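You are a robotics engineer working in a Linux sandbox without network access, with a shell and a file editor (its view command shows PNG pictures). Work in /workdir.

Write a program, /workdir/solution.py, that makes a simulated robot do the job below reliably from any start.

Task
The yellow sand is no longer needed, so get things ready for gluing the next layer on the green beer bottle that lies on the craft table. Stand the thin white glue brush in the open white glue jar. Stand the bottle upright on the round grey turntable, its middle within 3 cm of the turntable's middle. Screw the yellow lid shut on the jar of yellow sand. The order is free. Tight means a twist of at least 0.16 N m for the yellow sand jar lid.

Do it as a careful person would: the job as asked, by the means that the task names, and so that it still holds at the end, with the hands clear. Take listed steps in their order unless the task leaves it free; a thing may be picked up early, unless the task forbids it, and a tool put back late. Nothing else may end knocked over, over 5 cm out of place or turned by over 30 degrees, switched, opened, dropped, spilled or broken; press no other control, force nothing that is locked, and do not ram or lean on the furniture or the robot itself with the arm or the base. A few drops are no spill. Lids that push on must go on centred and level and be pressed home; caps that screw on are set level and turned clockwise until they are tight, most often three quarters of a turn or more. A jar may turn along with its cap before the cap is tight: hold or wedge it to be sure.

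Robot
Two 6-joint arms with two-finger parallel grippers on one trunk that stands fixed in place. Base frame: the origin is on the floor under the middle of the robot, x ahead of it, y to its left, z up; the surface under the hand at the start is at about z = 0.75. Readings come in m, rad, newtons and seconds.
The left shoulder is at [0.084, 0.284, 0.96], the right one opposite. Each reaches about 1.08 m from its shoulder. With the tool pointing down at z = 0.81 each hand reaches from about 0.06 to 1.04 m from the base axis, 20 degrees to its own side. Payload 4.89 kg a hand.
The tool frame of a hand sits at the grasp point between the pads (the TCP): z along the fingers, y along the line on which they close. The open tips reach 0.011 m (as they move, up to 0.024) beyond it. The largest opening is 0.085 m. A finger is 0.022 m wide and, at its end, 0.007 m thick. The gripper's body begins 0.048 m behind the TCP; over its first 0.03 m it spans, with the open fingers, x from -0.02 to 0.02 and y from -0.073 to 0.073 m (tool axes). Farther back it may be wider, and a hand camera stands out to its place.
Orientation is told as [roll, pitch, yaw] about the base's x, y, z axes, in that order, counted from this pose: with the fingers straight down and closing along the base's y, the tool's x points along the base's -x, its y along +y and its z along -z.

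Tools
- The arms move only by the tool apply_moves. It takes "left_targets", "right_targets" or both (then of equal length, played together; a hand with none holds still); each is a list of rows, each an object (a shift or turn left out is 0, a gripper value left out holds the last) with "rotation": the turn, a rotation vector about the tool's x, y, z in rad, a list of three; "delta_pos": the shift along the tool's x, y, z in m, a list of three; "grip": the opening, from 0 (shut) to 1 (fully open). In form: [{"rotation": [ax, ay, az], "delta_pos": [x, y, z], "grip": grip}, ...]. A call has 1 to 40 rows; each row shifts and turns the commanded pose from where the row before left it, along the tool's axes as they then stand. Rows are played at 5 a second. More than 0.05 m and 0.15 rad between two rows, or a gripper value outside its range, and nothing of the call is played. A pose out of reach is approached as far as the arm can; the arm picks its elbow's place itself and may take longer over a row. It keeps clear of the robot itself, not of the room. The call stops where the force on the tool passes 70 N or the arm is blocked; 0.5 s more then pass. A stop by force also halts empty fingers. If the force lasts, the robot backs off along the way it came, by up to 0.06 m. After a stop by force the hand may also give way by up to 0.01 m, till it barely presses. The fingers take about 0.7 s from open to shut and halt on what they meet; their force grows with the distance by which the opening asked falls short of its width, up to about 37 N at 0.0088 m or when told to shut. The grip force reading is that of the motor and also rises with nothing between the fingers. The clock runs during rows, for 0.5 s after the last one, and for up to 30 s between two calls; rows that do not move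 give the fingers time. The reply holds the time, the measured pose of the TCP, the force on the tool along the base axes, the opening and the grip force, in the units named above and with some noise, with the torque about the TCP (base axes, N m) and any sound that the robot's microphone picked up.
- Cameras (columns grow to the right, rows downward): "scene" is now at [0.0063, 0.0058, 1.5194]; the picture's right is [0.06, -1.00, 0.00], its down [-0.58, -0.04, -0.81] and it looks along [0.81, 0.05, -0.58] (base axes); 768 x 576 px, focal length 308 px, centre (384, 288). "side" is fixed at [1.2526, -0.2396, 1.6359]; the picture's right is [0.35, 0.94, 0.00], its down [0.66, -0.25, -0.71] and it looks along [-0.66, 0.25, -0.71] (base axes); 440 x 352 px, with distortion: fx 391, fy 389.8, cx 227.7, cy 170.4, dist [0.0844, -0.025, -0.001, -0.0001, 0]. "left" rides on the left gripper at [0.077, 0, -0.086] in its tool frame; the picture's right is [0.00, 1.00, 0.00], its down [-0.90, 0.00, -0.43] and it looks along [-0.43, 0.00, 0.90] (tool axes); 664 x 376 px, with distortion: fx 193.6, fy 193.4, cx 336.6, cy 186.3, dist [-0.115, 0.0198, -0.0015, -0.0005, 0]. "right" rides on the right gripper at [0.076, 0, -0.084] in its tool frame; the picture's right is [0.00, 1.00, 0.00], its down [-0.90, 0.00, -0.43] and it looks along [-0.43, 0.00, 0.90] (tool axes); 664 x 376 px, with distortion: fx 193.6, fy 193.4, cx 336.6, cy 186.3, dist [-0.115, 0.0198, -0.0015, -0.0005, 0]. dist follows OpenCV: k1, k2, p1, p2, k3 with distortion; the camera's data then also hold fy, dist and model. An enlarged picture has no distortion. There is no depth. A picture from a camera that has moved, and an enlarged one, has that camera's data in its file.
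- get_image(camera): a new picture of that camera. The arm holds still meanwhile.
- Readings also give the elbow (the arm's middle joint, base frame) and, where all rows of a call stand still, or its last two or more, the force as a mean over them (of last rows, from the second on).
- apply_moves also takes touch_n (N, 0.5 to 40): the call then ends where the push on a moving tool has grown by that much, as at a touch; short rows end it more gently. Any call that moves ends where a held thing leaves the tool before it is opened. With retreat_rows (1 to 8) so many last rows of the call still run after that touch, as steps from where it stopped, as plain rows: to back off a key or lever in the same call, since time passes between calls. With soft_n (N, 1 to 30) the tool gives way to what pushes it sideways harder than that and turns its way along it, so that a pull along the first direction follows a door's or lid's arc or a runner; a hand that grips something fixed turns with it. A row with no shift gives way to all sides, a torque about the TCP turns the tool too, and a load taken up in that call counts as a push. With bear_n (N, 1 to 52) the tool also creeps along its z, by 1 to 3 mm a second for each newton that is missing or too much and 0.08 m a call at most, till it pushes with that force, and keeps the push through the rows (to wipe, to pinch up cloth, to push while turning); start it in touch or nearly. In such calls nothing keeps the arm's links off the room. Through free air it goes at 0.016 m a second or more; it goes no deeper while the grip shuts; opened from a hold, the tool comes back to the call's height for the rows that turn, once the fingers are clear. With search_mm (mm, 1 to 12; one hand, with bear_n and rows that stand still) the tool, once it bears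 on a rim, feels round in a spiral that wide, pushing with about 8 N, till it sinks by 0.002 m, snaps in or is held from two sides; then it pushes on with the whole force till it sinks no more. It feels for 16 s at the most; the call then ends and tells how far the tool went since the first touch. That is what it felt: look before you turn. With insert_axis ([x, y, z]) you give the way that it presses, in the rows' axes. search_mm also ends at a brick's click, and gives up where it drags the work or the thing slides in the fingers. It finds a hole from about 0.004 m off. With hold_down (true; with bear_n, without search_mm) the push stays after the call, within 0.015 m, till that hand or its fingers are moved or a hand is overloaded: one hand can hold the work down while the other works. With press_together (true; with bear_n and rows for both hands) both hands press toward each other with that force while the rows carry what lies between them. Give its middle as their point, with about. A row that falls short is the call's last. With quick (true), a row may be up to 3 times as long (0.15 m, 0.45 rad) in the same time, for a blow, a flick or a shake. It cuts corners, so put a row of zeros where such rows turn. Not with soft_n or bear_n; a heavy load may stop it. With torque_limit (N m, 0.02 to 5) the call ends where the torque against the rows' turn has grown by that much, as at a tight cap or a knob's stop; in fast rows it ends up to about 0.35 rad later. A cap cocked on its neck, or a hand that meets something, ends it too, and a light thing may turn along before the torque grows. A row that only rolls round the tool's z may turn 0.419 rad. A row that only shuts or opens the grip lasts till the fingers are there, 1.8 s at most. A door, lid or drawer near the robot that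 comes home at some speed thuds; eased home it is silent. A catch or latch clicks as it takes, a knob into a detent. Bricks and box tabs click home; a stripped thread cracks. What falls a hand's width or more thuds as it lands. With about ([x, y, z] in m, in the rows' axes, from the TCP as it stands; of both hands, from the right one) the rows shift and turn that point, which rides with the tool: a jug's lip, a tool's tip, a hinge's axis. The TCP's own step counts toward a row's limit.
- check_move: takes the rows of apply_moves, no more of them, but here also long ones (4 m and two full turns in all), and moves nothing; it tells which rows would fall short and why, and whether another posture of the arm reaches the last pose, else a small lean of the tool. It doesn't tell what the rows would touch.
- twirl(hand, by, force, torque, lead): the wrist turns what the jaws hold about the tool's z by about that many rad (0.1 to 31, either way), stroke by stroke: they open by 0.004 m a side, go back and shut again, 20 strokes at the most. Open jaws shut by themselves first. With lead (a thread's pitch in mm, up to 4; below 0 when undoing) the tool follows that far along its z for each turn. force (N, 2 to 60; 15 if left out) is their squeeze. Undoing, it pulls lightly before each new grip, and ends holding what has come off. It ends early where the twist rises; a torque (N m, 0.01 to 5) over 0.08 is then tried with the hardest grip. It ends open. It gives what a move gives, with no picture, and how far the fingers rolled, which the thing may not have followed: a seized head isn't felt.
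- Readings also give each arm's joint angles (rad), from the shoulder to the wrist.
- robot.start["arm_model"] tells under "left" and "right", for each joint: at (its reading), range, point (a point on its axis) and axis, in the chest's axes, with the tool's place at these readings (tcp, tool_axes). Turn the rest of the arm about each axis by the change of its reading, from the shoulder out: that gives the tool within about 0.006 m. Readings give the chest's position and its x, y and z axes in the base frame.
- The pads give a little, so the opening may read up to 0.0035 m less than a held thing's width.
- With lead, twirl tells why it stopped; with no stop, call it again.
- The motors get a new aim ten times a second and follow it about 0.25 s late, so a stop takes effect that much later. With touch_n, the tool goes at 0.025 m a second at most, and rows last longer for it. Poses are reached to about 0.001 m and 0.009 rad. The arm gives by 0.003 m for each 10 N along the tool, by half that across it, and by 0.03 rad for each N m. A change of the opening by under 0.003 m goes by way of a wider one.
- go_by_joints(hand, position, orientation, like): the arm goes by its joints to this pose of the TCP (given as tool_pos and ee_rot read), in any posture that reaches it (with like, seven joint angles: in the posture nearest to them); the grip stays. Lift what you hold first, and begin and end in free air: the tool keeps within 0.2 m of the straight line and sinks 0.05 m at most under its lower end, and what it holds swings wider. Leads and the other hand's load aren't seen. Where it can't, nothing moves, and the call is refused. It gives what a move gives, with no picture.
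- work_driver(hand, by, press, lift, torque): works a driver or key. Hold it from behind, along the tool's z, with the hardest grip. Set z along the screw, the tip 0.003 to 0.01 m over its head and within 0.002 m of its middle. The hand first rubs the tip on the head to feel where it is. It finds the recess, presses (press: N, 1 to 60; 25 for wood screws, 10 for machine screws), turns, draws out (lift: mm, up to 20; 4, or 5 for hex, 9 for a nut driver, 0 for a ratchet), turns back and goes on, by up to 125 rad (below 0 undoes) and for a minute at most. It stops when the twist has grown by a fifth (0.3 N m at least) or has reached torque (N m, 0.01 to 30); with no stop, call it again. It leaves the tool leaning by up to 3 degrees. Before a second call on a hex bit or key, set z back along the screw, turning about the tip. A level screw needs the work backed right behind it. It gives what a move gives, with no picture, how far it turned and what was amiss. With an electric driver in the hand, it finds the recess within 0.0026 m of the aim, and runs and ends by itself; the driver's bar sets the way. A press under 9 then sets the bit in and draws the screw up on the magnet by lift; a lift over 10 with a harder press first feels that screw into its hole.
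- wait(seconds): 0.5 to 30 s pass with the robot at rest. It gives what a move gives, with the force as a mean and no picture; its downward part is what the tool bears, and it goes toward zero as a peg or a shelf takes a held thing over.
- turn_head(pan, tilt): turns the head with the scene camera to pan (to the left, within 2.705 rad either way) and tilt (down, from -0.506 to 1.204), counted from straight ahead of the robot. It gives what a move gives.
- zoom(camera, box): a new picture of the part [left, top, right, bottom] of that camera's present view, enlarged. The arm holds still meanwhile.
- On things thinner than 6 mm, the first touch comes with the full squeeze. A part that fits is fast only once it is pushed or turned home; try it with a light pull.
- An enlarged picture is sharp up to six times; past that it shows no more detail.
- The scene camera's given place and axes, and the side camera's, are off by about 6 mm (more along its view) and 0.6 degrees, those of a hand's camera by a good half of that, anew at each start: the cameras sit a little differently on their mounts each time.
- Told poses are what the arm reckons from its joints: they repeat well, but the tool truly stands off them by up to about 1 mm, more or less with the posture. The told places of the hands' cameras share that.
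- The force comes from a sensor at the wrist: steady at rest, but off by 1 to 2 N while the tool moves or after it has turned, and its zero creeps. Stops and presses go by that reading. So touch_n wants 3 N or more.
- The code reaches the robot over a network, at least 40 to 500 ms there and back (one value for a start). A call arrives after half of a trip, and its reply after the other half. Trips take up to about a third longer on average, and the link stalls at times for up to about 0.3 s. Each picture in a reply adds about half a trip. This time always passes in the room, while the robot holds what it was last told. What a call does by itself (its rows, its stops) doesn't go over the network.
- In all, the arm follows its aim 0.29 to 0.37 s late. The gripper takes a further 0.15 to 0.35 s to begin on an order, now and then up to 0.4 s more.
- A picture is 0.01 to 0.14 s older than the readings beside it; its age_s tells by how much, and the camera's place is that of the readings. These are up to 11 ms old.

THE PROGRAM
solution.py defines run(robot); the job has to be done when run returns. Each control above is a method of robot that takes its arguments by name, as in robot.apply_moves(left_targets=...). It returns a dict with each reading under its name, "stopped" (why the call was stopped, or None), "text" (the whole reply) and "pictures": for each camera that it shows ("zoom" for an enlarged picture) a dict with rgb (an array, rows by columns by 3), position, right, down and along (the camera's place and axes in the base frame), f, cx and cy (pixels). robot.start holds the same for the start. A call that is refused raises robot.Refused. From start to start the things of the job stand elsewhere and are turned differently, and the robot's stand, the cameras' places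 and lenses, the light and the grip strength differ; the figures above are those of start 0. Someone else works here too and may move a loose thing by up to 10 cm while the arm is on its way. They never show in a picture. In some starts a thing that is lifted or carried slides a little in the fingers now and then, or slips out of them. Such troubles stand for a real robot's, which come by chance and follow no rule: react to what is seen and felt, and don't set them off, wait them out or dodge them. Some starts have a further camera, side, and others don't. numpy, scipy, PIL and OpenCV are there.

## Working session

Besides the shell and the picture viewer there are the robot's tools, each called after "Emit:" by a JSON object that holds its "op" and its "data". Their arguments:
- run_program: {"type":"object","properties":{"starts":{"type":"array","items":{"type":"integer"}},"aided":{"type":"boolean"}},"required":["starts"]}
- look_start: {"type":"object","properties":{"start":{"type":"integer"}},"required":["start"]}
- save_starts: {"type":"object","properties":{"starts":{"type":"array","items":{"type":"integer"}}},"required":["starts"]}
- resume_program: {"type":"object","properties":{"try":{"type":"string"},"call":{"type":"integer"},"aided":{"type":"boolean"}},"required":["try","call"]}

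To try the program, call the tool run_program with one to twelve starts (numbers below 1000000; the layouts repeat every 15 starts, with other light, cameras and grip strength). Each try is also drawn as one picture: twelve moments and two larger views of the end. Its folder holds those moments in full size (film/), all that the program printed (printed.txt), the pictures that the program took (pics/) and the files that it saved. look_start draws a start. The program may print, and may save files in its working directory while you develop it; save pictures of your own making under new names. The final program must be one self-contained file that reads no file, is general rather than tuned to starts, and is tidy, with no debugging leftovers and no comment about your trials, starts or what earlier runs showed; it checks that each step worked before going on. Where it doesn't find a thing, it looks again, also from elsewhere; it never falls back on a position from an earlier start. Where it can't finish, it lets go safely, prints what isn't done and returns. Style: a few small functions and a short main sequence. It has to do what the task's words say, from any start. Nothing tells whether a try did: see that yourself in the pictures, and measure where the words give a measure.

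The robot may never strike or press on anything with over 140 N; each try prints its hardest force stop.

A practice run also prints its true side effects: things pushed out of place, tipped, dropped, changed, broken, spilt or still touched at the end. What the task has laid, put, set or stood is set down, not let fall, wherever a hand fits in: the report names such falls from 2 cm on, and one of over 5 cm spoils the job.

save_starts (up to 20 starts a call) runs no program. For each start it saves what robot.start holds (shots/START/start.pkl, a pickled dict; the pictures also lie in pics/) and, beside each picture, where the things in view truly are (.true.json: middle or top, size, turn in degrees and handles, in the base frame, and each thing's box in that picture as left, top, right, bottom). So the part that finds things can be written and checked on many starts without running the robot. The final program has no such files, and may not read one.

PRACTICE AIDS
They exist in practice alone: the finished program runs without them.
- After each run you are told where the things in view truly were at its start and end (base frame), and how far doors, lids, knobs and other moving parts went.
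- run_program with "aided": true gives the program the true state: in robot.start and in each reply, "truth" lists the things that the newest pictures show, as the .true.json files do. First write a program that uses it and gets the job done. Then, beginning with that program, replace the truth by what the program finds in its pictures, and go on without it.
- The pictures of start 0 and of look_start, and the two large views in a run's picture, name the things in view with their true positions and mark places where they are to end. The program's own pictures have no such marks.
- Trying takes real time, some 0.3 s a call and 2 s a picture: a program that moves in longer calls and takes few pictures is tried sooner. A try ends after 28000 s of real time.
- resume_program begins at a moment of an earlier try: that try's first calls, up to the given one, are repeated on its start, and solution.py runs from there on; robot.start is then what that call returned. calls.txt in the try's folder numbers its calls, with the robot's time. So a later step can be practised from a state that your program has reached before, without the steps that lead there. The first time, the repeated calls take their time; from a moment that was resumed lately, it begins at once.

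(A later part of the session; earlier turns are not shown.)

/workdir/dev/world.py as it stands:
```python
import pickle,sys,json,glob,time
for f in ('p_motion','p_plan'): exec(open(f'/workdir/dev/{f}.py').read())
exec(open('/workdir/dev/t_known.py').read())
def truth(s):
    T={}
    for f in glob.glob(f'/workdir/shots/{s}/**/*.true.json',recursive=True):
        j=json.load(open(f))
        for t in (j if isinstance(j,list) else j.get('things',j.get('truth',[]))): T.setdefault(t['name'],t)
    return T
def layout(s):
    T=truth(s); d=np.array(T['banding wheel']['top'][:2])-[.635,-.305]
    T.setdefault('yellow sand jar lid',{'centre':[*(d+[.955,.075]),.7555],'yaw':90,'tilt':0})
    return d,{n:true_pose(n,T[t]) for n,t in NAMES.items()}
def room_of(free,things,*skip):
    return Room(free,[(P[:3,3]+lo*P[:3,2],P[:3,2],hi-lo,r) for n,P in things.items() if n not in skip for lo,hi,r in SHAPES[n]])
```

```bash
cd /workdir; cat dev/p_steps.py
```

```text
# ---------------------------------------------------------------- taking, bringing and setting down

def holds(arm, name):
    return abs(arm.opening - WIDTHS[name]) < 0.004


def check_hold(arm, name):
    if not holds(arm, name):
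        raise Trouble(f"the {name} is not in the {arm.side} hand")


def close_on(arm, name):
    """Close the fingers just far enough for their full force, so that they don't knock a thing that slips out."""
    arm.grip(max(WIDTHS[name] - 0.012, 0))
    check_hold(arm, name)


def approach(world, name):
    """Bring an open hand near a thing, following it if it has been moved; gives the arm, its hold and its tool pose."""
    for _ in range(4):
        seen = world.pose(name)
        side, grasp, start = plan_transfer(world.room(name), world.goal_room(name), name, seen, world.goal(name))
        arm = world.use(side)
        arm.grip(OPENINGS[name])
        arm.travel(world.room(), way_out(start)[-1])
        if world.inspect(arm.look(close=name in ("lid", "sand jar")), name) < 0.012:
            return arm, grasp, world.pose(name) @ np.linalg.inv(seen) @ start
    raise Trouble(f"the {name} does not stay in one place")


def take(world, name):
    """Grasp a thing in a way that suits its goal and lift it a little; gives the arm that holds it."""
    arm, grasp, start = approach(world, name)
    arm.go(way_out(start, 0.06)[-1], touch_n=10)
    # What lies may rest on something, and is then met early.
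    leeway = 0.003 if world.state(name) in ("capped jar", "standing bottle") else 0.025
    if arm.feel(start, 6, 0.005) and np.linalg.norm((arm.aim - start)[:3, 3]) > leeway:
        raise Trouble(f"the fingers met something on their way to the {name}")
    close_on(arm, name)
    world.held = Held(name, arm, grasp, arm.aim @ np.linalg.inv(grasp))
    arm.go(motion(0.04 * UP) @ arm.aim, 0.01)
    check_hold(arm, name)
    return arm


def release_pose(world):
    """The tool pose that sets the held thing at its goal."""
    name, arm, grasp, _ = world.held
    gap, end = best_hold(world.goal_room(name), arm.side, name, world.goal(name), grasp, bringing=True)
    if gap < 0:
        raise Trouble(f"there is no room to set the {name} down")
    return end


def carry_to(world, pose):
    name, arm, grasp, _ = world.held
    arm.travel(world.room(name), pose, load_of(name, grasp))
    check_hold(arm, name)


def carry_over(world, pose):
    carry_to(world, motion(DROPS[world.held.name] * UP) @ pose)


def sight_goal(world):
    """Carry the held thing to where the hand's camera sees what it is meant for, and find that again; gives the view."""
    name, arm, grasp, _ = world.held
    for _ in range(4):
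        poses, gaps = sightings(world.room(name), arm.side, name, grasp, release_pose(world))
        carry_to(world, poses[np.argmax(gaps.clip(-1, 0.02))])
        view = arm.look(close=name == "lid")
        if world.inspect(view, GOALS[name][0]) < 0.012:
            return view
    raise Trouble(f"the {GOALS[name][0]} does not stay in one place")


def let_go(world):
    name, arm, grasp, _ = world.held
    world.held = None
    world.move(name, arm.aim @ np.linalg.inv(grasp))
    arm.grip(OPENINGS[name])
    arm.go(way_out(arm.aim)[-1])


def set_down(world, end):
    """Bring the held thing over a tool pose, lower it till it stands and let it go."""
    name, arm, _, _ = world.held
    carry_over(world, end)
    touched = arm.feel(motion(0.012 * UP) @ end, 4, 0.005) or arm.feel(motion(-0.02 * UP) @ end, 4, 0.002)
    if not touched or arm.aim[2, 3] > end[2, 3] + 0.035:
        raise Trouble(f"the {name} does not come to stand at its place")
    let_go(world)


def hand_over(world, pose, grasp):
    """Take the held thing over with the other hand, at this tool pose."""
    giver, taker = world.held.arm, world.other(world.held.arm)
    taker.grip(0.07)
    taker.travel(world.room().plus(arm_cylinders(giver.side, giver.aim[None], giver.opening)), way_out(pose)[-1])
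    taker.go(pose, touch_n=8)
    close_on(taker, world.held.name)
    world.held = world.held._replace(arm=taker, grasp=grasp)
    giver.grip(0.07)
    giver.go(way_out(giver.aim)[-1])


def recover(world):
    """After a failed step: free the hands, and put what is still held back where it was taken from."""
    held = world.held if world.held and holds(world.held.arm, world.held.name) else None
    for arm in world.arms.values():
        if not arm.parked and not (held and held.arm is arm):
            arm.grip(min(arm.opening + 0.02, FULL_OPENING))
            arm.follow(way_out(arm.aim))
    if held:
        with suppress(Trouble):
            world.use(held.arm.side).follow([motion(DROPS[held.name] / 2 * UP) @ held.arm.aim])
            carry_over(world, held.home @ held.grasp)
        held.arm.feel(motion((TABLE - held.arm.aim[2, 3]) * UP) @ held.arm.aim, 4, 0.003)
        with suppress(Trouble):
            let_go(world)
    world.held = None
    world.misses += 1


# ---------------------------------------------------------------- the sand jar

def turn_lid_over(world):
    """Let the other hand take the held lid by its edge, roll it over and hand it back."""
    _, arm, grasp, _ = world.held
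    helper, sign = world.other(arm), SIDES[arm.side]
    roll = rolled(helper.side, np.array([0.65, 0.1 * sign, 1.1]), level(0.3 * sign), sign * np.linspace(0.35, 0.35 - np.pi, 24))
    edgewise = motion(turn=sign * np.pi / 2 * UP) @ EDGEWISE
    place = roll[0] @ np.linalg.inv(edgewise)
    carry_to(world, place @ grasp)
    world.move("lid", place)
    hand_over(world, roll[0], edgewise)
    helper.run(roll)
    hand_over(world, place @ grasp, grasp)
    world.use(arm.side)


def take_lid(world):
    """Take the lid up with its hollow side down; gives the arm that holds it."""
    arm = take(world, "lid")
    view = arm.look(close=True)
    world.inspect_lid(view)
    if hollow_shows(view, arm.aim @ np.linalg.inv(world.held.grasp)):
        turn_lid_over(world)
    return arm


def lid_sinks(world, seat):
    """Press the held lid gently onto the jar; True if it has sunk over the neck instead of stopping on the rim."""
    arm = world.held.arm
    carry_over(world, seat)
    arm.go(motion(0.009 * UP) @ seat)
    touched = arm.feel(motion(-0.006 * UP) @ seat, 3.5, 0.0005)
    world.inspect_lid(arm.look(close=True))
    heights = (arm.aim - seat)[2, 3], (arm.aim @ np.linalg.inv(world.held.grasp) - world.goal("lid"))[2, 3]
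    LOG("press", touched, np.array(heights) * 1000)
    return touched and min(heights) < 0.0022


def put_lid_on(world):
    """Set the lid on the jar's neck, trying a fine grid of spots; the camera judges least well along the fingers."""
    arm, home = take_lid(world), world.held.home
    for along, across in sorted(product(range(-2, 3), (-1, 0, 1)), key=lambda spot: np.hypot(spot[0] - 0.1, 2 * spot[1])):
        world.inspect_lid(sight_goal(world))
        end = release_pose(world)
        ahead = end[:3, 2] * [1, 1, 0]
        seat = motion(0.0025 * ahead + 0.0012 * (along * unit(ahead) + across * end[:3, 1])) @ end
        if lid_sinks(world, seat):
            let_go(world)
            del world.things["lid"]
            world.things["sand jar"] = Seen("capped jar", world.pose("sand jar"))
            return
        # If the jar is not seen again, it hangs from the lid and belongs back here.
        world.held = world.held._replace(home=seat @ np.linalg.inv(world.held.grasp))
        arm.go(motion(DROPS["lid"] * UP) @ seat)
    world.held = world.held._replace(home=home)
    raise Trouble("the lid does not go onto the jar")


def tighten(arm, room, lid, pose):
    """Turn a lid whose jar is held fast, from this tool pose, till it is tight."""
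    arm.travel(room, way_out(pose, 0.03)[-1])
    arm.go(motion((measure(arm.look(close=True), "lid", [lid], ADRIFT) - lid)[:3, 3]) @ pose, touch_n=8)
    tight = any("rose to the torque" in arm.twirl(by=1.2, force=30, torque=0.22, lead=3.6) for _ in range(10))
    arm.grip(0.07)
    arm.go(way_out(arm.aim, 0.04)[-1])
    if not tight:
        raise Trouble("the lid has not come tight")


def note_lid_alone(world):
    """The lid is as wide as the jar and has stayed in the fingers without it: it is to go back on the table."""
    _, arm, grasp, home = world.held
    world.things |= {"sand jar": Seen("open jar", home), "lid": world.first_seen["lid"]}
    grasp = motion(-GOALS["lid"][1] * UP) @ grasp
    back = best_hold(world.room("lid"), arm.side, "lid", world.pose("lid"), grasp)[1]
    world.held = Held("lid", arm, grasp, back @ np.linalg.inv(grasp))


def screw_lid(world):
    """Lift the jar clear of the clutter, where one hand can hold it while the other turns the lid, and put it back."""
    arm = take(world, "sand jar")
    helper, room, (_, _, grasp, home) = world.other(arm), world.room("sand jar"), world.held
    place = motion([0.62, 0.1 * SIDES[arm.side], 1.06])
    turning = rolled(arm.side, (place @ SCREWING)[:3, 3], -UP, np.linspace(-2.7, 2.7, 10))
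    poses = spun(place, ALL_ROUND) @ STEADYING
    steady = roomiest(room.plus(arm_cylinders(arm.side, turning, 0.062)).clearance(helper.side, way_out(poses), 0.07), poses)[1]
    beside = room.plus(arm_cylinders(helper.side, way_out(steady)[::2], 0.07))
    offer = best_hold(beside, arm.side, "sand jar", place, grasp)[1]
    carry_to(world, offer)
    world.move("sand jar", place)
    try:
        hand_over(world, steady, STEADYING)
    except Trouble:
        if helper.opening < 0.04 and "lid" in world.first_seen:
            note_lid_alone(world)
        raise
    try:
        tighten(arm, beside, motion(GOALS["lid"][1] * UP) @ place, turning[0])
    finally:
        hand_over(world, offer, grasp)
    world.use(arm.side)
    set_down(world, home @ grasp)


def shut_jar(world):
    if world.state("sand jar") == "open jar":
        put_lid_on(world)
    screw_lid(world)


def jar_is_shut(world):
    return world.state("sand jar") == "capped jar"


# ---------------------------------------------------------------- the bottle and the brush

def stand_bottle(world):
    take(world, "bottle")
    for _ in range(3):
        carry_over(world, release_pose(world))
        view = world.head_view()
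        moved, lean = world.track(view, "turntable"), world.inspect_lean(view)
        if moved < 0.012 and lean < 0.04:
            break
    set_down(world, release_pose(world))


def bottle_stands(world):
    return (world.state("bottle") == "standing bottle" and "turntable" in world.things
            and apart("bottle", world.pose("bottle"), world.goal("bottle")) < 0.022)


def stand_brush(world):
    take(world, "brush")
    sight_goal(world)
    set_down(world, release_pose(world))


def brush_stands(world):
    return "glue jar" in world.things and handle_shows(world.views, world.pose("glue jar"))


# ---------------------------------------------------------------- the job

Step = namedtuple("Step", "task do shows")
STEPS = [Step("screw the yellow lid shut on the sand jar", shut_jar, jar_is_shut),
         Step("stand the bottle on the middle of the turntable", stand_bottle, bottle_stands),
         Step("stand the brush in the glue jar", stand_brush, brush_stands)]
TRIES = 4


def run(robot):
    world, tries, carried_out, undone = World(robot), Counter(), set(), STEPS
    for _ in range(len(STEPS) * TRIES + 3):
        try:
            world.survey()
            undone = [step for step in STEPS if not (step in carried_out and step.shows(world))]
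            step = next((step for step in undone if tries[step] < TRIES), None)
            if step is None:
                break
            tries[step] += 1
            step.do(world)
            carried_out.add(step)
        except (Trouble, robot.Refused) as trouble:
            print(f"Trouble: {trouble}")
            recover(world)
    print("\n".join(f"Not done: {step.task}" for step in undone) or "The job is done.")
```

```bash
cd /workdir; cat dev/s_common.py dev/s30.py dev/t_spy.py dev/t_dev.py dev/mk_pert.py dev/t_pert2.py; ls runs | tail -30
```

```text
import pickle,sys,json,glob,time,warnings
warnings.simplefilter('ignore')
sys.path.insert(0,'/workdir/dev')
from grid import grid
for f in ('p_motion','p_plan','p_view','p_find'): exec(open(f'/workdir/dev/{f}.py').read())
exec(open('/workdir/dev/t_known.py').read())
def load_run(run):
    pics=pickle.load(open(glob.glob(f'/workdir/runs/{run}/pics.pkl')[0],'rb')); M={'scene':np.eye(4)}
    for p in pics:
        if p['rgb'].ndim<3: p['rgb']=cv2.imdecode(p['rgb'],1)
    for side in SIDES:
        P=[p for p in pics if p['cam']==side and p['tag']=='survey']; M[side]=mount_error([View(p) for p in P],P[-1]['tools'][side])
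    for p in pics: p['view']=View(p,M[p['cam']]); p['truth'].setdefault('yellow sand jar lid',{'centre':[*(offset(pics)+[.955,.075]),.7555],'yaw':90,'tilt':0})
    return pics
def views(pics,tag,cams=('left','right')): return [p['view'] for p in pics if p['tag']==tag and p['cam'] in cams]
def offset(pics):
    return np.round((np.array([p for p in pics if p['tag']=='survey'][-1]['truth']['banding wheel']['top'][:2])-[.635,-.305])/.05)*.05
col=lambda H,k=4: cv2.applyColorMap((ramp(H,0.75,1.05)*255).astype(np.uint8),cv2.COLORMAP_TURBO)[::-1,::-1,::-1].repeat(k,0).repeat(k,1)

ALLRUNS=['017_start24']+[f'018_start{s}' for s in (30,31,33,34,35,36,40,42)]+['021_start1']+[f'022_start{s}' for s in (45,49,54,57)]
def err(name,P,truth):
    Q=true_pose(name,truth[NAMES[name]]); L=SHAPES[name][-1][1]
    d=(carry(P,np.array([L/2*UP]))-carry(Q,np.array([L/2*UP])))[0]
    if abs(Q[2,2])<0.5: return f"al{d@Q[:3,2]*1000:+.1f} lat{d@Q[:3,1]*1000:+.1f} h{np.degrees(np.arctan2(P[:3,2]@Q[:3,1],P[:3,2]@Q[:3,2])):+.1f}"
    return f"{d[0]*1000:+.1f},{d[1]*1000:+.1f}"
def load_pic(path,mount=np.eye(4)):
    p=json.load(open(path+'.json')); p['rgb']=cv2.imread(path+'.png')[...,::-1].copy()
    for k in ('position','right','down','along'): p[k]=np.array(p[k])
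    return View(p,mount)
exec(open('/workdir/dev/s_common.py').read())
import os
from PIL import Image
R='/workdir/runs/035_start100/pics/'
S=[]
# (label, view, pose)
def on_table(v):
    ray=v.pose[:3,2]; c=v.pose[:3,3]+ray*(0.756-v.pose[2,3])/ray[2]
    return find([v],LOOKS['lid'],motion([c[0],c[1],TABLE]),0.05,0.002,0.0004)
for run in sorted(glob.glob('/workdir/runs/035_start*')):
    zs=sorted(glob.glob(run+'/pics/*_zoom.png'))
    for z in [zs[0]]+([R+'192_zoom.png'] if run.endswith('100') else []):
        v=load_pic(z[:-4]); f,P=on_table(v); S.append((run[-3:]+z[-12:-9]+' table',v,P,f))
for run in sorted(glob.glob('/workdir/runs/03[04]_start*')+glob.glob('/workdir/runs/027_start*')):
    pics=load_run(os.path.basename(run)); z=[p for p in pics if p['tag']=='close' and p['cam']!='scene' and p['rgb'].shape==pics[0]['rgb'].shape or p['tag']=='close' and p['cam']!='scene']
    v=z[0]['view']; f,P=on_table(v); S.append((run[-3:]+' table',v,P,f))
pickle.dump([(a,v,P,f) for a,v,P,f in S],open('/tmp/hol.pkl','wb'))
W=[]
for a,v,P,f in S:
    sc=[match([v],Look('lid',0.024,0,0,[('dark',0.011,disc(r1,r0))]),P,0.004,0.0005,[0.0])[0] for r1,r0 in ((0.0215,0.017),(0.022,0.019),(0.021,0.015))]
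    g=v.flat(v.rgb,P@motion(0.011*UP),0.03,0.0004); W.append(np.nan_to_num(g).astype(np.uint8))
    print(a,f'{f:.2f}',np.round(sc,3))
while len(W)%8: W.append(W[0]*0)
Image.fromarray(np.vstack([np.hstack(W[i:i+8]) for i in range(0,len(W),8)])).save('/workdir/out/hol.png')

class Spy:
    """dev only: logs changes of the true state"""
    def __init__(s,robot):
        s.r=robot; s.start=robot.start; s.Refused=robot.Refused; s.T={}; s.last={}; s.tool={}; s.rel={}; s.t=0; s.pics=[]; s.tag=''; s.note(robot.start,'start')
    def note(s,r,call):
        s.t=r.get('t',s.t)
        for side in SIDES:
            if side+'_tool_pos' in r:
                m=Rotation.from_euler('xyz',r[side+'_ee_rot']).as_matrix(); s.tool[side]=(frame(np.array(r[side+'_tool_pos']),-m[:,0],-m[:,2]),r[side+'_grasp_force'],r[side+'_width'])
        for k in r:
            if not k.startswith(('left','right','chest','head','stopped','text','truth','pictures')) and k not in('t','taken') and 'times;' not in k and 'so far' not in k and call not in('twirl','start'): LOG(f'  [{s.t:.0f}] {k}: {str(r[k])[:120]}')
        for t in r.get('truth',[]):
            n=t['name']
            if n=='banding wheel' and 'top' not in t: continue
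            s.T[n]=t
            if n not in NAMES.values() and n not in ('rinsing glass','small spray bottle'): continue
            c=np.array(t.get('centre',t.get('top'))); holder=[k for k,(P,f,w) in s.tool.items() if f>8 and w>0.003 and np.linalg.norm(P[:3,3]-c)<0.08 and (n!='yellow sand jar' or P[2,3]-c[2]<0.045)]
            if holder:
                P=s.tool[holder[0]][0]; rel=(c-P[:3,3])@P[:3,:3]; old=s.rel.get(n)
                if old is None or old[0]!=holder[0]: s.rel[n]=(holder[0],rel)
                elif np.linalg.norm(rel-old[1])>0.0022: LOG(f'  [{s.t:.0f}] SLIDE {n} by {((rel-old[1])*1000).round(1)} at {c} tilt {t.get("tilt")}'); s.rel[n]=(holder[0],rel)
                s.last[n]=c
            else:
                was=s.rel.pop(n,None)
                if n in s.last and np.linalg.norm(c-s.last[n])>0.005: LOG(f'  [{s.t:.0f}] {"LEFT HAND" if was else "MOVED"} {n} {s.last[n]} -> {c} yaw {t.get("yaw")} tilt {t.get("tilt")} tools {[P[:3,3].round(2).tolist() for P,_,_ in s.tool.values()]}')
                s.last[n]=c
    def __getattr__(s,name):
        def call(**k):
            r=getattr(s.r,name)(**k); s.note(r,name)
            for cam,p in r.get('pictures',{}).items():
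                s.pics.append(dict(p,cam=k.get('camera',cam),tag=s.tag,t=s.t,tools={a:b[0] for a,b in s.tool.items()},widths={a:b[2] for a,b in s.tool.items()},truth={n:t for n,t in s.T.items() if n in NAMES.values()}))
            return r
        return call

# dev harness
import traceback, sys
SPY=None
def LOG(*a):
    line=f'[{SPY.t if SPY else 0:.0f}] '+' '.join(str(np.round(x,3)) if isinstance(x,(np.ndarray,float,np.floating)) else str(x) for x in a)
    open('log.txt','a').write(line+'\n')
def e_of(n,P):
    t=SPY.T.get(NAMES[n])
    if t is None: return '?'
    Q=true_pose(n,t); L=SHAPES[n][-1][1]
    return str((1000*(carry(P,np.array([L/2*UP]))-carry(Q,np.array([L/2*UP])))[0]).round(1))+f'a{np.degrees(np.arccos(np.clip(P[:3,2]@Q[:3,2],-1,1))):.1f}t{t.get("tilt")}'
def wrap(owner,name,after=None,before=None):
    ns=owner if isinstance(owner,dict) else None
    f=ns[name] if ns else getattr(owner,name)
    def g(*a,**k):
        if before: before(*a,**k)
        r=f(*a,**k)
        if after: after(r,*a,**k)
        return r
    if ns: ns[name]=g
    else: setattr(owner,name,g)
def tag(t): SPY.tag=t
G=globals(); NS=[0]
def pre_survey(w): NS[0]+=1; tag('survey' if NS[0]==1 else f'survey{NS[0]}')
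def post_survey(r,w):
    tag('close'); LOG('SURVEY',' | '.join(f'{s.state} {e_of(n,s.pose)}' for n,s in w.things.items())); np.save(f'free{NS[0]}.npy',w.free.astype(np.float16))
wrap(World,'survey',post_survey,pre_survey)
FITS=[]
wrap(G,'find',lambda r,*a: FITS.append(f'{r[0]*100:.0f}'))
wrap(G,'find_things',lambda r,*a: LOG('fits',' '.join(f'{k}={f}' for k,f in zip(LOOKS,FITS[-len(LOOKS):]))))
wrap(G,'settle',lambda r,*a: FITS.append(f's{r[0]*100:.0f}'))
wrap(World,'inspect',lambda r,w,v,n: LOG('inspect',n,'moved',r,FITS[-3:] if n=='bottle' else FITS[-1],e_of(n,w.pose(n))))
wrap(World,'track',lambda r,w,v,n: LOG('track',r,FITS[-2:],e_of(n,w.pose(n))))
wrap(G,'measure',lambda r,v,n,g,f: LOG('measure',n,FITS[-1],'shift',(r-g[-1])[:3,3]*1000,e_of(n,r)) if f is ADRIFT else None)
wrap(G,'plan_transfer',lambda r,room,gr,n,p,g: LOG('plan',n,r[0],[i for i,h in enumerate(HOLDS[n]) if h is r[1]],best_hold(room,r[0],n,p,r[1])[0],best_hold(gr,r[0],n,g,r[1],True)[0]))
UPF=[]
wrap(G,'match_upright',lambda r,*a: UPF.append(r[0]))
wrap(G,'handle_shows',lambda r,*a: LOG('handle',r,np.mean(sorted(UPF[-24:])[-5:])))
wrap(G,'bottle_lean',lambda r,*a: LOG('lean',np.degrees(r),UPF[-1],'true',SPY.T['beer bottle'].get('tilt')))
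wrap(G,'let_go',None,lambda w: LOG('let go',w.held.name,e_of(w.held.name,w.held.arm.aim@np.linalg.inv(w.held.grasp)),'foot z',(w.held.arm.aim@np.linalg.inv(w.held.grasp))[2,3]))
wrap(Arm,'twirl',lambda r,a,**k: LOG('twirl',{k:v for k,v in a.reply.items() if not k.startswith(('left','right','chest','head','truth','text','pictures'))}))
wrap(G,'recover',None,lambda w: LOG('RECOVER',str(sys.exc_info()[1]),[f.name for f in traceback.extract_tb(sys.exc_info()[2]) if f.name!='g']))
_run=run
def run(robot):
    global SPY
    SPY=Spy(robot)
    try: _run(SPY)
    finally:
        for p in SPY.pics: p['rgb']=cv2.imencode('.png',p['rgb'])[1]
        pickle.dump(SPY.pics,open('pics.pkl','wb'))
import pickle,sys
modes=dict(a.split(':') for a in sys.argv[1:])
R=[([round(float(x),4) for x in pickle.load(open(f'/workdir/shots/{s}/start.pkl','rb'))['pictures']['left']['position']],m) for s,m in modes.items()]
open('/workdir/dev/t_pert2g.py','w').write(open('/workdir/dev/t_pert2.py').read().replace('@REAL@',repr(R))); print(R)

# injected troubles
REAL=[(json_pos) for json_pos in @REAL@]
MODE=[None]; DROPPED=set(); RNG=[None]
wrap(G,'hollow_shows',lambda r,v,p: LOG('hollow',r,match([v],HOLLOW,p,0.004,0.0005,[0.0])[0],'true tilt',SPY.T[NAMES['lid']].get('tilt')))
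wrap(G,'hand_over',lambda r,w,p,g: LOG('handed',w.held.name,e_of(w.held.name,w.held.arm.aim@np.linalg.inv(w.held.grasp)),[a.read('force').round(1) for a in w.arms.values()]))
_take_lid=take_lid
def take_lid(w):
    if MODE[0]=='flip' and 'flip' not in DROPPED:
        DROPPED.add('flip'); arm=take(w,'lid'); w.inspect_lid(arm.look(close=True)); LOG('PERT flip'); turn_lid_over(w); raise Trouble('flipped for a test')
    return _take_lid(w)
_carry_to=carry_to
def carry_to(w,pose):
    name,arm,grasp,_=w.held
    if MODE[0]=='drop' and name not in DROPPED and name!='sand jar':
        DROPPED.add(name); poses=best_route(w.room(name),arm.side,arm.aim,pose,arm.opening,load_of(name,grasp))[1]
        n=min(int(RNG[0].integers(4,14)),len(poses)); arm.run(poses[:n]); LOG('PERT drop',name,arm.aim[:3,3]); arm.grip(min(arm.opening+0.009,0.085)); w.robot.wait(seconds=1); w.held=None; raise Trouble('dropped for a test')
    return _carry_to(w,pose)
_run0=_run
def _run(robot):
    p=robot.start['pictures']['left']['position']; key=int(abs(p[0]*1e4+p[1]*3e4)); RNG[0]=np.random.default_rng(key)
    MODE[0]=min(REAL,key=lambda r:np.linalg.norm(np.array(r[0])-p))[1]
    if MODE[0]=='flip': del STEPS[1:]
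    LOG('PERT mode',MODE[0]); _run0(robot)
030_start75
030_start76
030_start79
030_start83
031_start75
032_start75
033_start75
034_start77
034_start78
034_start80
034_start81
034_start82
034_start86
035_start100
035_start101
035_start102
035_start103
035_start104
035_start105
035_start106
035_start107
036_start100
039_start100
039_start86
039_start87
039_start89
039_start90
039_start91
039_start92
040_start100
```

```bash
cd /workdir; cat dev/both.sh dev/lg.sh dev/fake.py dev/t_known.py; for s in 86 87 92; do echo == $s; cut -c1-200 runs/039_start$s/log.txt | head -90; done
```

```text
#!/bin/bash
cd /workdir; export OMP_NUM_THREADS=1 OPENBLAS_NUM_THREADS=1
python $1 0 2 4 6 8 10 12 14 > /tmp/a.txt 2>&1 & python $1 1 3 5 7 9 11 13 > /tmp/b.txt 2>&1; wait; cat /tmp/a.txt /tmp/b.txt | sort -n -s
#!/bin/bash
for r in "$@"; do echo == $r; grep -e PERT -e MOVED -e SLIDE -e LEFT -e RECOVER -e press -e twirl -e lean -e 'let go' -e sound -e handle -e 'moved 0.0[1-9]' -e 'moved 0.1' $r/log.txt | sed -e 's/^\[[0-9]*\]   //' -e "s/{'stopped': 'the twist at the wrist//" -e 's/  */ /g' | cut -c1-170; done
import pickle,sys,json,glob,time,os
for f in ('p_motion','p_view','p_find','p_plan','p_world','p_steps','t_known'): exec(open(f'/workdir/dev/{f}.py').read())
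src=open('/workdir/dev/world.py').read(); exec(src[src.index('def truth'):])
def LOG(*a): pass
OUT=[]; LOW=[]
class FArm(Arm):
    def __init__(s,side): s.side=side; s.rest=Arm(type('R',(),{'start':{side+'_ee_rot':[0,0,0],side+'_tool_pos':[0,0,0]}}),side).rest; s.aim=s.rest; s.w=FULL_OPENING; s.n=0
    opening=property(lambda s:s.w)
    def measured(s): return s.aim
    def follow(s,poses,**k):
        if arm_balls(s.side,np.array(poses))[2].min()<0: LOW.append('UNREACH:'+sys._getframe(3).f_code.co_name)
        s.aim=poses[-1]
    def feel(s,pose,*a):
        f=sys._getframe(1).f_locals
        s.aim=f.get('end',f.get('seat',pose)); return 'start' not in f
    def grip(s,o):
        f=sys._getframe(1).f_locals; s.w=WIDTHS[f['name']] if sys._getframe(1).f_code.co_name=='close_on' else o
    def weight(s): s.n+=1; return s.n
    def twirl(s,**k): s.aim=spun(s.aim,RNG.uniform(1,5.3)); return 'rose to the torque'
    def look(s,close=False): return None
    def travel(s,room,pose,load=NO_BALLS):
        g=best_route(room,s.side,s.aim,pose,s.w,load)[0]
        if g<0.012: LOW.append(f'{sys._getframe(1).f_code.co_name}<{sys._getframe(2).f_code.co_name}:{g*1000:.0f}')
        Arm.travel(s,room,pose,load)
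class FWorld(World):
    def __init__(s,free,th):
        s.arms={k:FArm(k) for k in SIDES}; s.free=free; s.held=None; s.misses=0; s.first_seen={}
        st={'bottle':'lying bottle','brush':'lying brush','sand jar':'open jar'}; s.things={n:Seen(st.get(n,n),P) for n,P in th.items()}
    def inspect(s,*a): return 0
    def track(s,*a): return 0
    def inspect_lid(s,view): pass
    def head_view(s): return None
def measure(v,n,g,f): return g[0]
LEANS=[]
def hollow_shows(v,p): return bool(os.environ.get('FLIP'))
def bottle_lean(v,t): return LEANS.pop() if LEANS else 0
_pt=plan_transfer
def plan_transfer(room,gr,n,p,g):
    r=_pt(room,gr,n,p,g); b,e=best_hold(gr,r[0],n,g,r[1],True)
    OUT.append(f"{n[:3]} {r[0][0]}{[i for i,h in enumerate(HOLDS[n]) if h is r[1]][0]} {best_hold(room,r[0],n,p,r[1])[0]*1000:.0f}/{b*1000:.0f} az{np.degrees(np.arctan2(e[1,2],e[0,2])):.0f}"); return r
def play(free,th,steps=(shut_jar,stand_bottle,stand_brush)):
    w=FWorld(free,th); OUT.clear(); LOW.clear(); LEANS[:]=[np.radians(TILT)]
    for step in steps:
        try: step(w); w.use('left'); w.use('right')
        except Trouble as e:
            import traceback; OUT.append(f'FAIL({e} @{[f.name for f in traceback.extract_tb(e.__traceback__)][-3:-1]})'); w.held=None
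            for a in w.arms.values(): a.aim=a.rest
    return ' | '.join(OUT)+'  '+' '.join(LOW)
def free_for(s,d):
    f=f'/workdir/dev/maps/{s}.npy'
    if os.path.exists(f): return np.load(f).astype(float)
    H=known_heights(d); return free_space(np.where(H>0,H+0.01,0))-0.005
RNG=np.random.default_rng(0); TILT=float(os.environ.get('TILT',0))
if __name__=='__main__':
    for s in [int(a) for a in sys.argv[1:]] or range(15):
        d,th=layout(s); print(s,play(free_for(s,d),th,[globals()[k] for k in os.environ.get('STEPS','shut_jar stand_bottle stand_brush').split()]),flush=True)

import pickle, time
np.set_printoptions(precision=3,suppress=True,linewidth=200)
NAMES={'bottle':'beer bottle','turntable':'banding wheel','sand jar':'yellow sand jar','lid':'yellow sand jar lid','glue jar':'glue jar','brush':'glue brush'}
def known_heights(d):
    X,Y=np.meshgrid(np.arange(*AREA[:,0],CELL)-d[0],np.arange(*AREA[:,1],CELL)-d[1],indexing='ij'); H=np.zeros_like(X)
    for x,y,top,r in [(.846,.343,.772,.117),(.9,-.29,.807,.082),(.945,-.125,.782,.05),(.77,-.435,.80,.031),(.545,.495,.875,.048),(.8,-.005,.85,.036),(.815,-.095,.81,.03),(.55,.005,.831,.025),(.558,-.09,.831,.025),(.677,-.076,.79,.042),(.677,-.076,.832,.012),(.545,-.435,.85,.015),(.54,-.188,.975,.02),(.56,-.185,.975,.02),(.59,-.18,.975,.02),(.56,-.185,.88,.03)]:
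        m=np.hypot(X-x,Y-y)<r+.003; H[m]=np.maximum(H[m],top)
    H[(abs(X-.585)<.075)&(abs(Y+.58)<.11)]=.925
    return H
free_of=free_space
def true_pose(n,t):
    L=SHAPES[n][-1][1] if n!='sand jar' else 0.078
    if n=='turntable': return motion(np.array(t['top'])-L*UP)
    c=np.array(t['centre']); yaw=np.radians(t['yaw'])
    if n=='bottle' and t['tilt']>45: ax=level(yaw-np.pi/2); return frame(c-L/2*ax,UP,ax)
    if n=='brush' and t['tilt']<45: ax=-level(yaw); return frame(c-L/2*ax,UP,ax)
    return motion(c-L/2*UP)
== 86
[0] PERT mode flip
[56] fits turntable=65 glue jar=32 open jar=25 capped jar=8 lid=49 lying bottle=51 standing bottle=6 lying brush=33
[56] SURVEY open jar [-2.  0.  0.]a0.0t0 | glue jar [ 1.5  0.  -0.5]a0.0t0 | lying brush [0.1 0.1 0. ]a0.5t1 | lid ? | lying bottle [ 0.7 -3.3  1. ]a1.0t90 | turntable [1.5 3.  0. ]a0.0tNone
[56] plan lid left [3] 0.028 0.037
[83] inspect lid moved 0.003 89 [1.3 1.4 0.5]a0.0t0
[91] measure lid s84 shift [ 0.466 -0.406  0.877] [0.5 0.5 0.6]a0.3t0
[91] PERT flip
[101]   [101] SLIDE yellow sand jar lid by [ 1.8 -1.   1.4] at [0.661 0.102 1.099] tilt 21
[115] handed lid [ 0.7 -0.5 -0.2]a20.1t21 [array([ 0.1, -0.1, -0.3]), array([-0.5, -1.3,  0.1])]
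[133] handed lid [ 0.7 -0.1  1.2]a20.1t159 [array([-0.7,  0.1,  0.7]), array([ 4.9,  3.1, -6. ])]
[145] RECOVER flipped for a test ['run', 'shut_jar', 'put_lid_on', 'take_lid']
[156] let go lid [0.3 0.2 1.2]a0.2t179 foot z 0.752
[211] fits turntable=64 glue jar=33 open jar=26 capped jar=8 lid=51 lying bottle=50 standing bottle=6 lying brush=32
[211] SURVEY open jar [-2.  0.  0.]a0.0t0 | lying brush [2.  1.1 0. ]a0.5t1 | glue jar [ 0.  -1.  -0.5]a0.0t0 | lying bottle [ 1.5 -4.6  1. ]a1.0t90 | lid [ 1.  -1.5  0.5]a0.0t180 | turntable [1.5 3. 
[211] plan lid left [3] 0.025 0.043
[236] inspect lid moved 0.003 42 [1.8 1.7 0.5]a0.0t180
[245] measure lid s78 shift [0.53  0.903 0.421] [0.5 1.9 0.1]a0.1t179
[245] hollow True 0.095 true tilt 179
[268] handed lid [1.1 0.3 1.4]a20.1t159 [array([-0.3,  0.4, -0.4]), array([-0.5, -2.5,  0. ])]
[285] handed lid [ 1.8  1.6 -0.7]a20.1t21 [array([-0.6, -0.9,  0.2]), array([ 4.7,  3. , -5.6])]
[303] RECOVER the sand jar is no longer where it was ['run', 'shut_jar', 'put_lid_on', 'sight_goal', 'inspect', 'find_near']
[315] let go lid [ 0.4  1.4 -0.5]a0.2t1 foot z 0.75
[369] fits turntable=62 glue jar=33 open jar=24 capped jar=7 lid=47 lying bottle=50 standing bottle=5 lying brush=30
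[369] SURVEY open jar [-2.  -1.5  0. ]a0.0t0 | lying brush [0.1 0.1 0. ]a0.5t1 | glue jar [-1.5 -1.  -0.5]a0.0t0 | lid [-1.  -1.   0.5]a0.0t0 | lying bottle [-0.8 -0.7  1. ]a1.5t90 | turntable [1.5 3.
[369] plan lid left [3] 0.018 0.051
[396] inspect lid moved 0.004 85 [0.2 2.6 0.5]a0.0t0
[404] measure lid s82 shift [ 0.384  1.125 -0.622] [ 0.4  1.9 -0.4]a0.1t0
[404] hollow True 0.049 true tilt 0
[414]   [414] SLIDE yellow sand jar lid by [-2.3 -1.4  0.5] at [0.809 0.076 1.104] tilt 47
[443] handed lid [1.1 0.2 1.2]a20.1t21 [array([ -2.7, -12.6,  13.1]), array([-1.6,  3. ,  0.1])]
[460] handed lid [ 1.6  0.4 -0. ]a20.1t159 [array([-0.9, -0.3, -0.2]), array([ 5.2,  3.5, -6.3])]
[477] inspect sand jar moved 0.005 28 [0.4 2.5 0. ]a0.0t0
[477] measure lid s64 shift [-0.751  0.462  0.723] [0.9 0.7 0.7]a0.2t179
[485] measure lid s70 shift [-0.021  0.22   0.88 ] [0.5 0.4 1.1]a0.2t179
[485] press True [5.758 6.645]
[491] inspect sand jar moved 0.0 33 [0.4 2.5 0. ]a0.0t0
[491] measure lid s62 shift [ 0.069  0.086 -1.46 ] [1.3 0.5 0.4]a0.1t176
[499] measure lid s72 shift [0.13  0.3   0.558] [0.7 0.4 0.6]a0.4t176
[499] press True [6.478 7.084]
[504] inspect sand jar moved 0.001 33 [0.8 2.9 0. ]a0.0t0
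[504] measure lid s64 shift [-0.256 -0.246 -0.202] [0.8 0.4 0.4]a0.4t175
[511] measure lid s63 shift [-0.052  0.292  0.881] [0.6 0.7 1.5]a0.3t171
[511] press True [9.138 9.988]
[516] inspect sand jar moved 0.001 34 [0.4 2.5 0. ]a0.0t0
[516] measure lid s64 shift [-0.03  -0.41  -2.283] [ 1.   0.1 -0. ]a0.4t171
[523] measure lid s70 shift [-0.103  0.189  0.88 ] [0.9 0.4 0.9]a0.2t171
[523] press True [7.538 8.407]
[528] inspect sand jar moved 0.0 36 [0.4 2.5 0. ]a0.0t0
[528] measure lid s72 shift [ 0.182  1.036 -3.097] [ 0.8  0.3 -2.2]a0.3t164
[536]   [536] SLIDE yellow sand jar lid by [-2.6  0.2 -0.3] at [0.879 0.09  0.839] tilt 164
[536] measure lid s75 shift [-0.151  0.323  0.862] [ 0.9  0.3 -0.8]a0.3t164
[536] press True [8.818 9.657]
[541] inspect sand jar moved 0.0 35 [0.4 2.5 0. ]a0.0t0
[541] measure lid s64 shift [-0.09  -0.106  0.88 ] [ 1.   0.2 -0.5]a0.3t164
[548] measure lid s70 shift [-0.183  1.006 -1.633] [ 0.4  0.5 -2.4]a0.7t161
[548] press True [11.658 10.094]
[554] inspect sand jar moved 0.0 37 [0.8 2.5 0. ]a0.0t0
[554] measure lid s69 shift [ 0.217 -0.168 -1.881] [ 0.6 -0.1 -3.5]a0.3t160
[562] measure lid s61 shift [-0.43   0.115  2.143] [ 0.3  0.6 -1.5]a0.5t159
[562] press True [6.858 8.961]
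[567] inspect sand jar moved 0.0 39 [0.4 2.5 0. ]a0.0t0
[567] measure lid s70 shift [ 0.623 -0.441 -1.721] [ 1.   0.3 -3.3]a0.1t160
[574] measure lid s71 shift [-0.504  0.453  1.701] [ 1.   0.9 -1.9]a0.1t160
[574] press True [ 8.878 10.579]
[580] inspect sand jar moved 0.0 38 [0.4 2.9 0. ]a0.0t0
[580] measure lid s69 shift [ 0.532 -0.325 -1.922] [ 0.9  0.5 -3.7]a0.2t160
[587] measure lid s71 shift [0.045 0.629 1.84 ] [ 0.6  1.1 -2. ]a0.2t160
[587] press True [ 8.658 10.502]
[592] inspect sand jar moved 0.0 38 [0.4 2.5 0. ]a0.0t0
[592] measure lid s70 shift [-0.554 -0.681 -1.419] [ 0.3  0.6 -3.5]a0.2t160
[599] measure lid s66 shift [0.053 1.593 1.202] [ 0.2  1.4 -1.9]a0.2t155
[599] press True [8.378 9.571]
[604]   [604] SLIDE yellow sand jar lid by [-4.8 -0.4  0.5] at [0.872 0.152 0.867] tilt 156
[604] inspect sand jar moved 0.0 39 [0.8 2.5 0. ]a0.0t0
[604] measure lid s70 shift [ 0.148  2.306 -5.76 ] [ 0.7  1.1 -4.1]a0.0t156
[612] measure lid s71 shift [-0.631  0.077  2.1  ] [ 0.5  1.3 -2. ]a0.0t157
[612] press True [7.418 9.518]
[617] inspect sand jar moved 0.001 40 [0.6 2.5 0. ]a0.0t0
[617] measure lid s71 shift [ 0.497  0.05  -2.4  ] [ 1.1  0.9 -3.9]a0.0t157
[618]   [618] heard: thud
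[618]   [618] LEFT HAND yellow sand jar lid [0.872 0.149 0.87 ] -> [0.862 0.152 0.756] yaw 94.0 tilt 180 tools [[0.87, 0.15, 0.93], [0.52, -0.66, 1.2]]
[618] RECOVER the left hand was stopped (stopped in row 5 (left hand): the held thing left the tool; the commanded pose is now the measured one) ['run', 'shut_jar', 'put_lid_on', 'lid_sinks', 'carry_o
[672] fits turntable=65 glue jar=33 open jar=24 capped jar=8 lid=55 lying bottle=50 standing bottle=6 lying brush=33
[672] SURVEY open jar [-2.5 -1.5  0. ]a0.0t0 | glue jar [ 0.  -1.  -0.5]a0.0t0 | lying brush [0.1 0.1 0. ]a0.5t1 | lying bottle [ 0.7 -3.3  1. ]a1.0t90 | lid [-0.5 -1.5  0.5]a0.0t180 | turntable [1.5 
[672] plan lid left [0] 0.0 0.047
[693] inspect lid moved 0.005 47 [-0.1  3.3  0.5]a0.0t180
[701]   [701] SLIDE yellow sand jar by [-7.8 -0.1 38.3] at [0.877 0.088 0.789] tilt 0
[701] measure lid s67 shift [ 0.709 -1.527  0.88 ] [0.4 1.7 1.2]a0.0t180
[701] hollow True 0.096 true tilt 180
[723] handed lid [-0.9 -0.5  0.2]a20.1t160 [array([-0.9, -0.2, -0.1]), array([-1.3,  1.9,  0.4])]
== 87
[0] PERT mode flip
[57] fits turntable=63 glue jar=33 open jar=33 capped jar=7 lid=60 lying bottle=57 standing bottle=10 lying brush=44
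[57] SURVEY glue jar [ 5.5 -0.5 -0.5]a0.0t0 | open jar [1.  0.5 0. ]a0.0t0 | lying brush [2.  0.5 0. ]a0.0t1 | lying bottle [0.2 0.7 1. ]a0.0t90 | lid [ 3.  -0.5  0.5]a0.0t0 | turntable [1.5 1.  0. ]a
[57] plan lid right [0] 0.038 0.033
[85] inspect lid moved 0.004 84 [-0.2  1.5  0.5]a0.0t0
[93] measure lid s85 shift [ 0.088  1.293 -0.038] [ 1.3  1.8 -0.5]a0.1t0
[93] PERT flip
[116] handed lid [-0.7  0.3  0. ]a20.1t20 [array([-1.5, -2.7,  0.9]), array([ 0.2,  0.4, -1.2])]
[134] handed lid [-0.6  0.8  0.8]a20.1t160 [array([ 1.3,  3.9, -9.5]), array([-0.1,  0. ,  1. ])]
[145] RECOVER flipped for a test ['run', 'shut_jar', 'put_lid_on', 'take_lid']
[157] let go lid [-0.9 -0.1  0.5]a0.1t180 foot z 0.751
[222] fits turntable=63 glue jar=33 open jar=35 capped jar=7 lid=60 lying bottle=56 standing bottle=10 lying brush=46
[222] SURVEY glue jar [ 5.5 -0.5 -0.5]a0.0t0 | open jar [1.  0.5 0. ]a0.0t0 | lying brush [2. 2. 0.]a1.0t1 | lying bottle [0.2 0.7 1. ]a0.5t90 | lid [3.5 0.  0.5]a0.0t180 | turntable [1.5 2.5 0. ]a0.0
[222] plan lid right [0] 0.037 0.031
[247] RECOVER the lid is no longer where it was ['run', 'shut_jar', 'put_lid_on', 'take_lid', 'take_lid', 'take', 'approach', 'inspect', 'find_near']
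[308] fits turntable=65 glue jar=31 open jar=34 capped jar=7 lid=60 lying bottle=55 standing bottle=8 lying brush=45
[308] SURVEY glue jar [ 4.   1.  -0.5]a0.0t0 | open jar [1.  0.5 0. ]a0.0t0 | lying brush [2.  0.5 0. ]a0.0t1 | lying bottle [0.2 0.7 1. ]a0.5t90 | lid [3.5 0.  0.5]a0.0t180 | turntable [0.5 1.  0. ]a
[308] plan lid right [0] 0.035 0.03
[331] RECOVER the lid is no longer where it was ['run', 'shut_jar', 'put_lid_on', 'take_lid', 'take_lid', 'take', 'approach', 'inspect', 'find_near']
[393] fits turntable=63 glue jar=33 open jar=34 capped jar=7 lid=62 lying bottle=57 standing bottle=10 lying brush=44
[393] SURVEY glue jar [ 5.5 -0.5 -0.5]a0.0t0 | open jar [1.  0.5 0. ]a0.0t0 | lying brush [2.  0.5 0. ]a0.0t1 | lying bottle [ 1.7 -1.9  1. ]a0.0t90 | lid [ 3.5 -1.5  0.5]a0.0t180 | turntable [1.5 1. 
[393] plan lid right [0] 0.038 0.033
[414] RECOVER the lid is no longer where it was ['run', 'shut_jar', 'put_lid_on', 'take_lid', 'take_lid', 'take', 'approach', 'inspect', 'find_near']
[476] fits turntable=62 glue jar=32 open jar=34 capped jar=7 lid=61 lying bottle=56 standing bottle=11 lying brush=45
[476] SURVEY glue jar [ 5.5 -0.5 -0.5]a0.0t0 | open jar [1.  0.5 0. ]a0.0t0 | lying brush [2.  0.5 0. ]a0.0t1 | lying bottle [-0.3  0.4  1. ]a0.5t90 | lid [3.5 0.  0.5]a0.0t180 | turntable [1.5 2.5 0.
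== 92
[0] PERT mode drop
[55] fits turntable=65 glue jar=32 open jar=30 capped jar=7 lid=57 lying bottle=54 standing bottle=8 lying brush=38
[55] SURVEY open jar [-3.   1.5  0. ]a0.0t0 | glue jar [ 1.   0.5 -0.5]a0.0t0 | lying brush [-0.   1.1  0. ]a0.5t1 | lying bottle [-2.5 -0.   1. ]a0.5t90 | lid ? | turntable [ 1. -1.  0.]a0.0tNone
[55] plan lid left [1] 0.041 0.041
[83] inspect lid moved 0.004 86 [ 0.8 -0.8  0.5]a0.0t0
[92] measure lid s78 shift [ 0.315  0.282 -1.319] [ 1.  -1.2 -1. ]a0.1t0
[92] hollow True 0.04 true tilt 0
[94] PERT drop lid [0.904 0.037 0.923]
[96]   [96] heard: thud
[96]   [96] LEFT HAND yellow sand jar lid [0.903 0.038 0.903] -> [0.89  0.026 0.756] yaw -174.0 tilt 180 tools [[0.9, 0.04, 0.92], [0.52, -0.66, 1.2]]
[97] RECOVER dropped for a test ['run', 'shut_jar', 'put_lid_on', 'take_lid', 'take_lid', 'turn_lid_over', 'carry_to']
[152] fits turntable=64 glue jar=31 open jar=29 capped jar=7 lid=53 lying bottle=52 standing bottle=7 lying brush=37
[152] SURVEY open jar [-3.   1.5  0. ]a0.0t0 | glue jar [ 1.   0.  -0.5]a0.0t0 | lying brush [0.4 2.5 0. ]a0.5t1 | lying bottle [-2.5 -0.   1. ]a1.0t90 | lid [-0.5  0.5  0.5]a0.0t180 | turntable [-0.5
[152] plan lid left [0] 0.01 0.022
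[186] RECOVER the lid is no longer where it was ['run', 'shut_jar', 'put_lid_on', 'take_lid', 'take_lid', 'take', 'approach', 'inspect', 'find_near']
[192] RECOVER the left hand was stopped (left hand out of reach, approached as far as the arm can) ['run', 'survey', 'look_round', 'run']
[197] RECOVER the left hand was stopped (left hand out of reach, approached as far as the arm can) ['run', 'survey', 'look_round', 'run']
[202] RECOVER the left hand was stopped (left hand out of reach, approached as far as the arm can) ['run', 'survey', 'look_round', 'run']
[206] RECOVER the left hand was stopped (left hand out of reach, approached as far as the arm can) ['run', 'survey', 'look_round', 'run']
[210] RECOVER the left hand was stopped (left hand out of reach, approached as far as the arm can) ['run', 'survey', 'look_round', 'run']
[214] RECOVER the left hand was stopped (left hand out of reach, approached as far as the arm can) ['run', 'survey', 'look_round', 'run']
[218] RECOVER the left hand was stopped (left hand out of reach, approached as far as the arm can) ['run', 'survey', 'look_round', 'run']
[222] RECOVER the left hand was stopped (left hand out of reach, approached as far as the arm can) ['run', 'survey', 'look_round', 'run']
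[227] RECOVER the left hand was stopped (left hand out of reach, approached as far as the arm can) ['run', 'survey', 'look_round', 'run']
[231] RECOVER the left hand was stopped (left hand out of reach, approached as far as the arm can) ['run', 'survey', 'look_round', 'run']
[235] RECOVER the left hand was stopped (left hand out of reach, approached as far as the arm can) ['run', 'survey', 'look_round', 'run']
[239] RECOVER the left hand was stopped (left hand out of reach, approached as far as the arm can) ['run', 'survey', 'look_round', 'run']
[243] RECOVER the left hand was stopped (left hand out of reach, approached as far as the arm can) ['run', 'survey', 'look_round', 'run']
```

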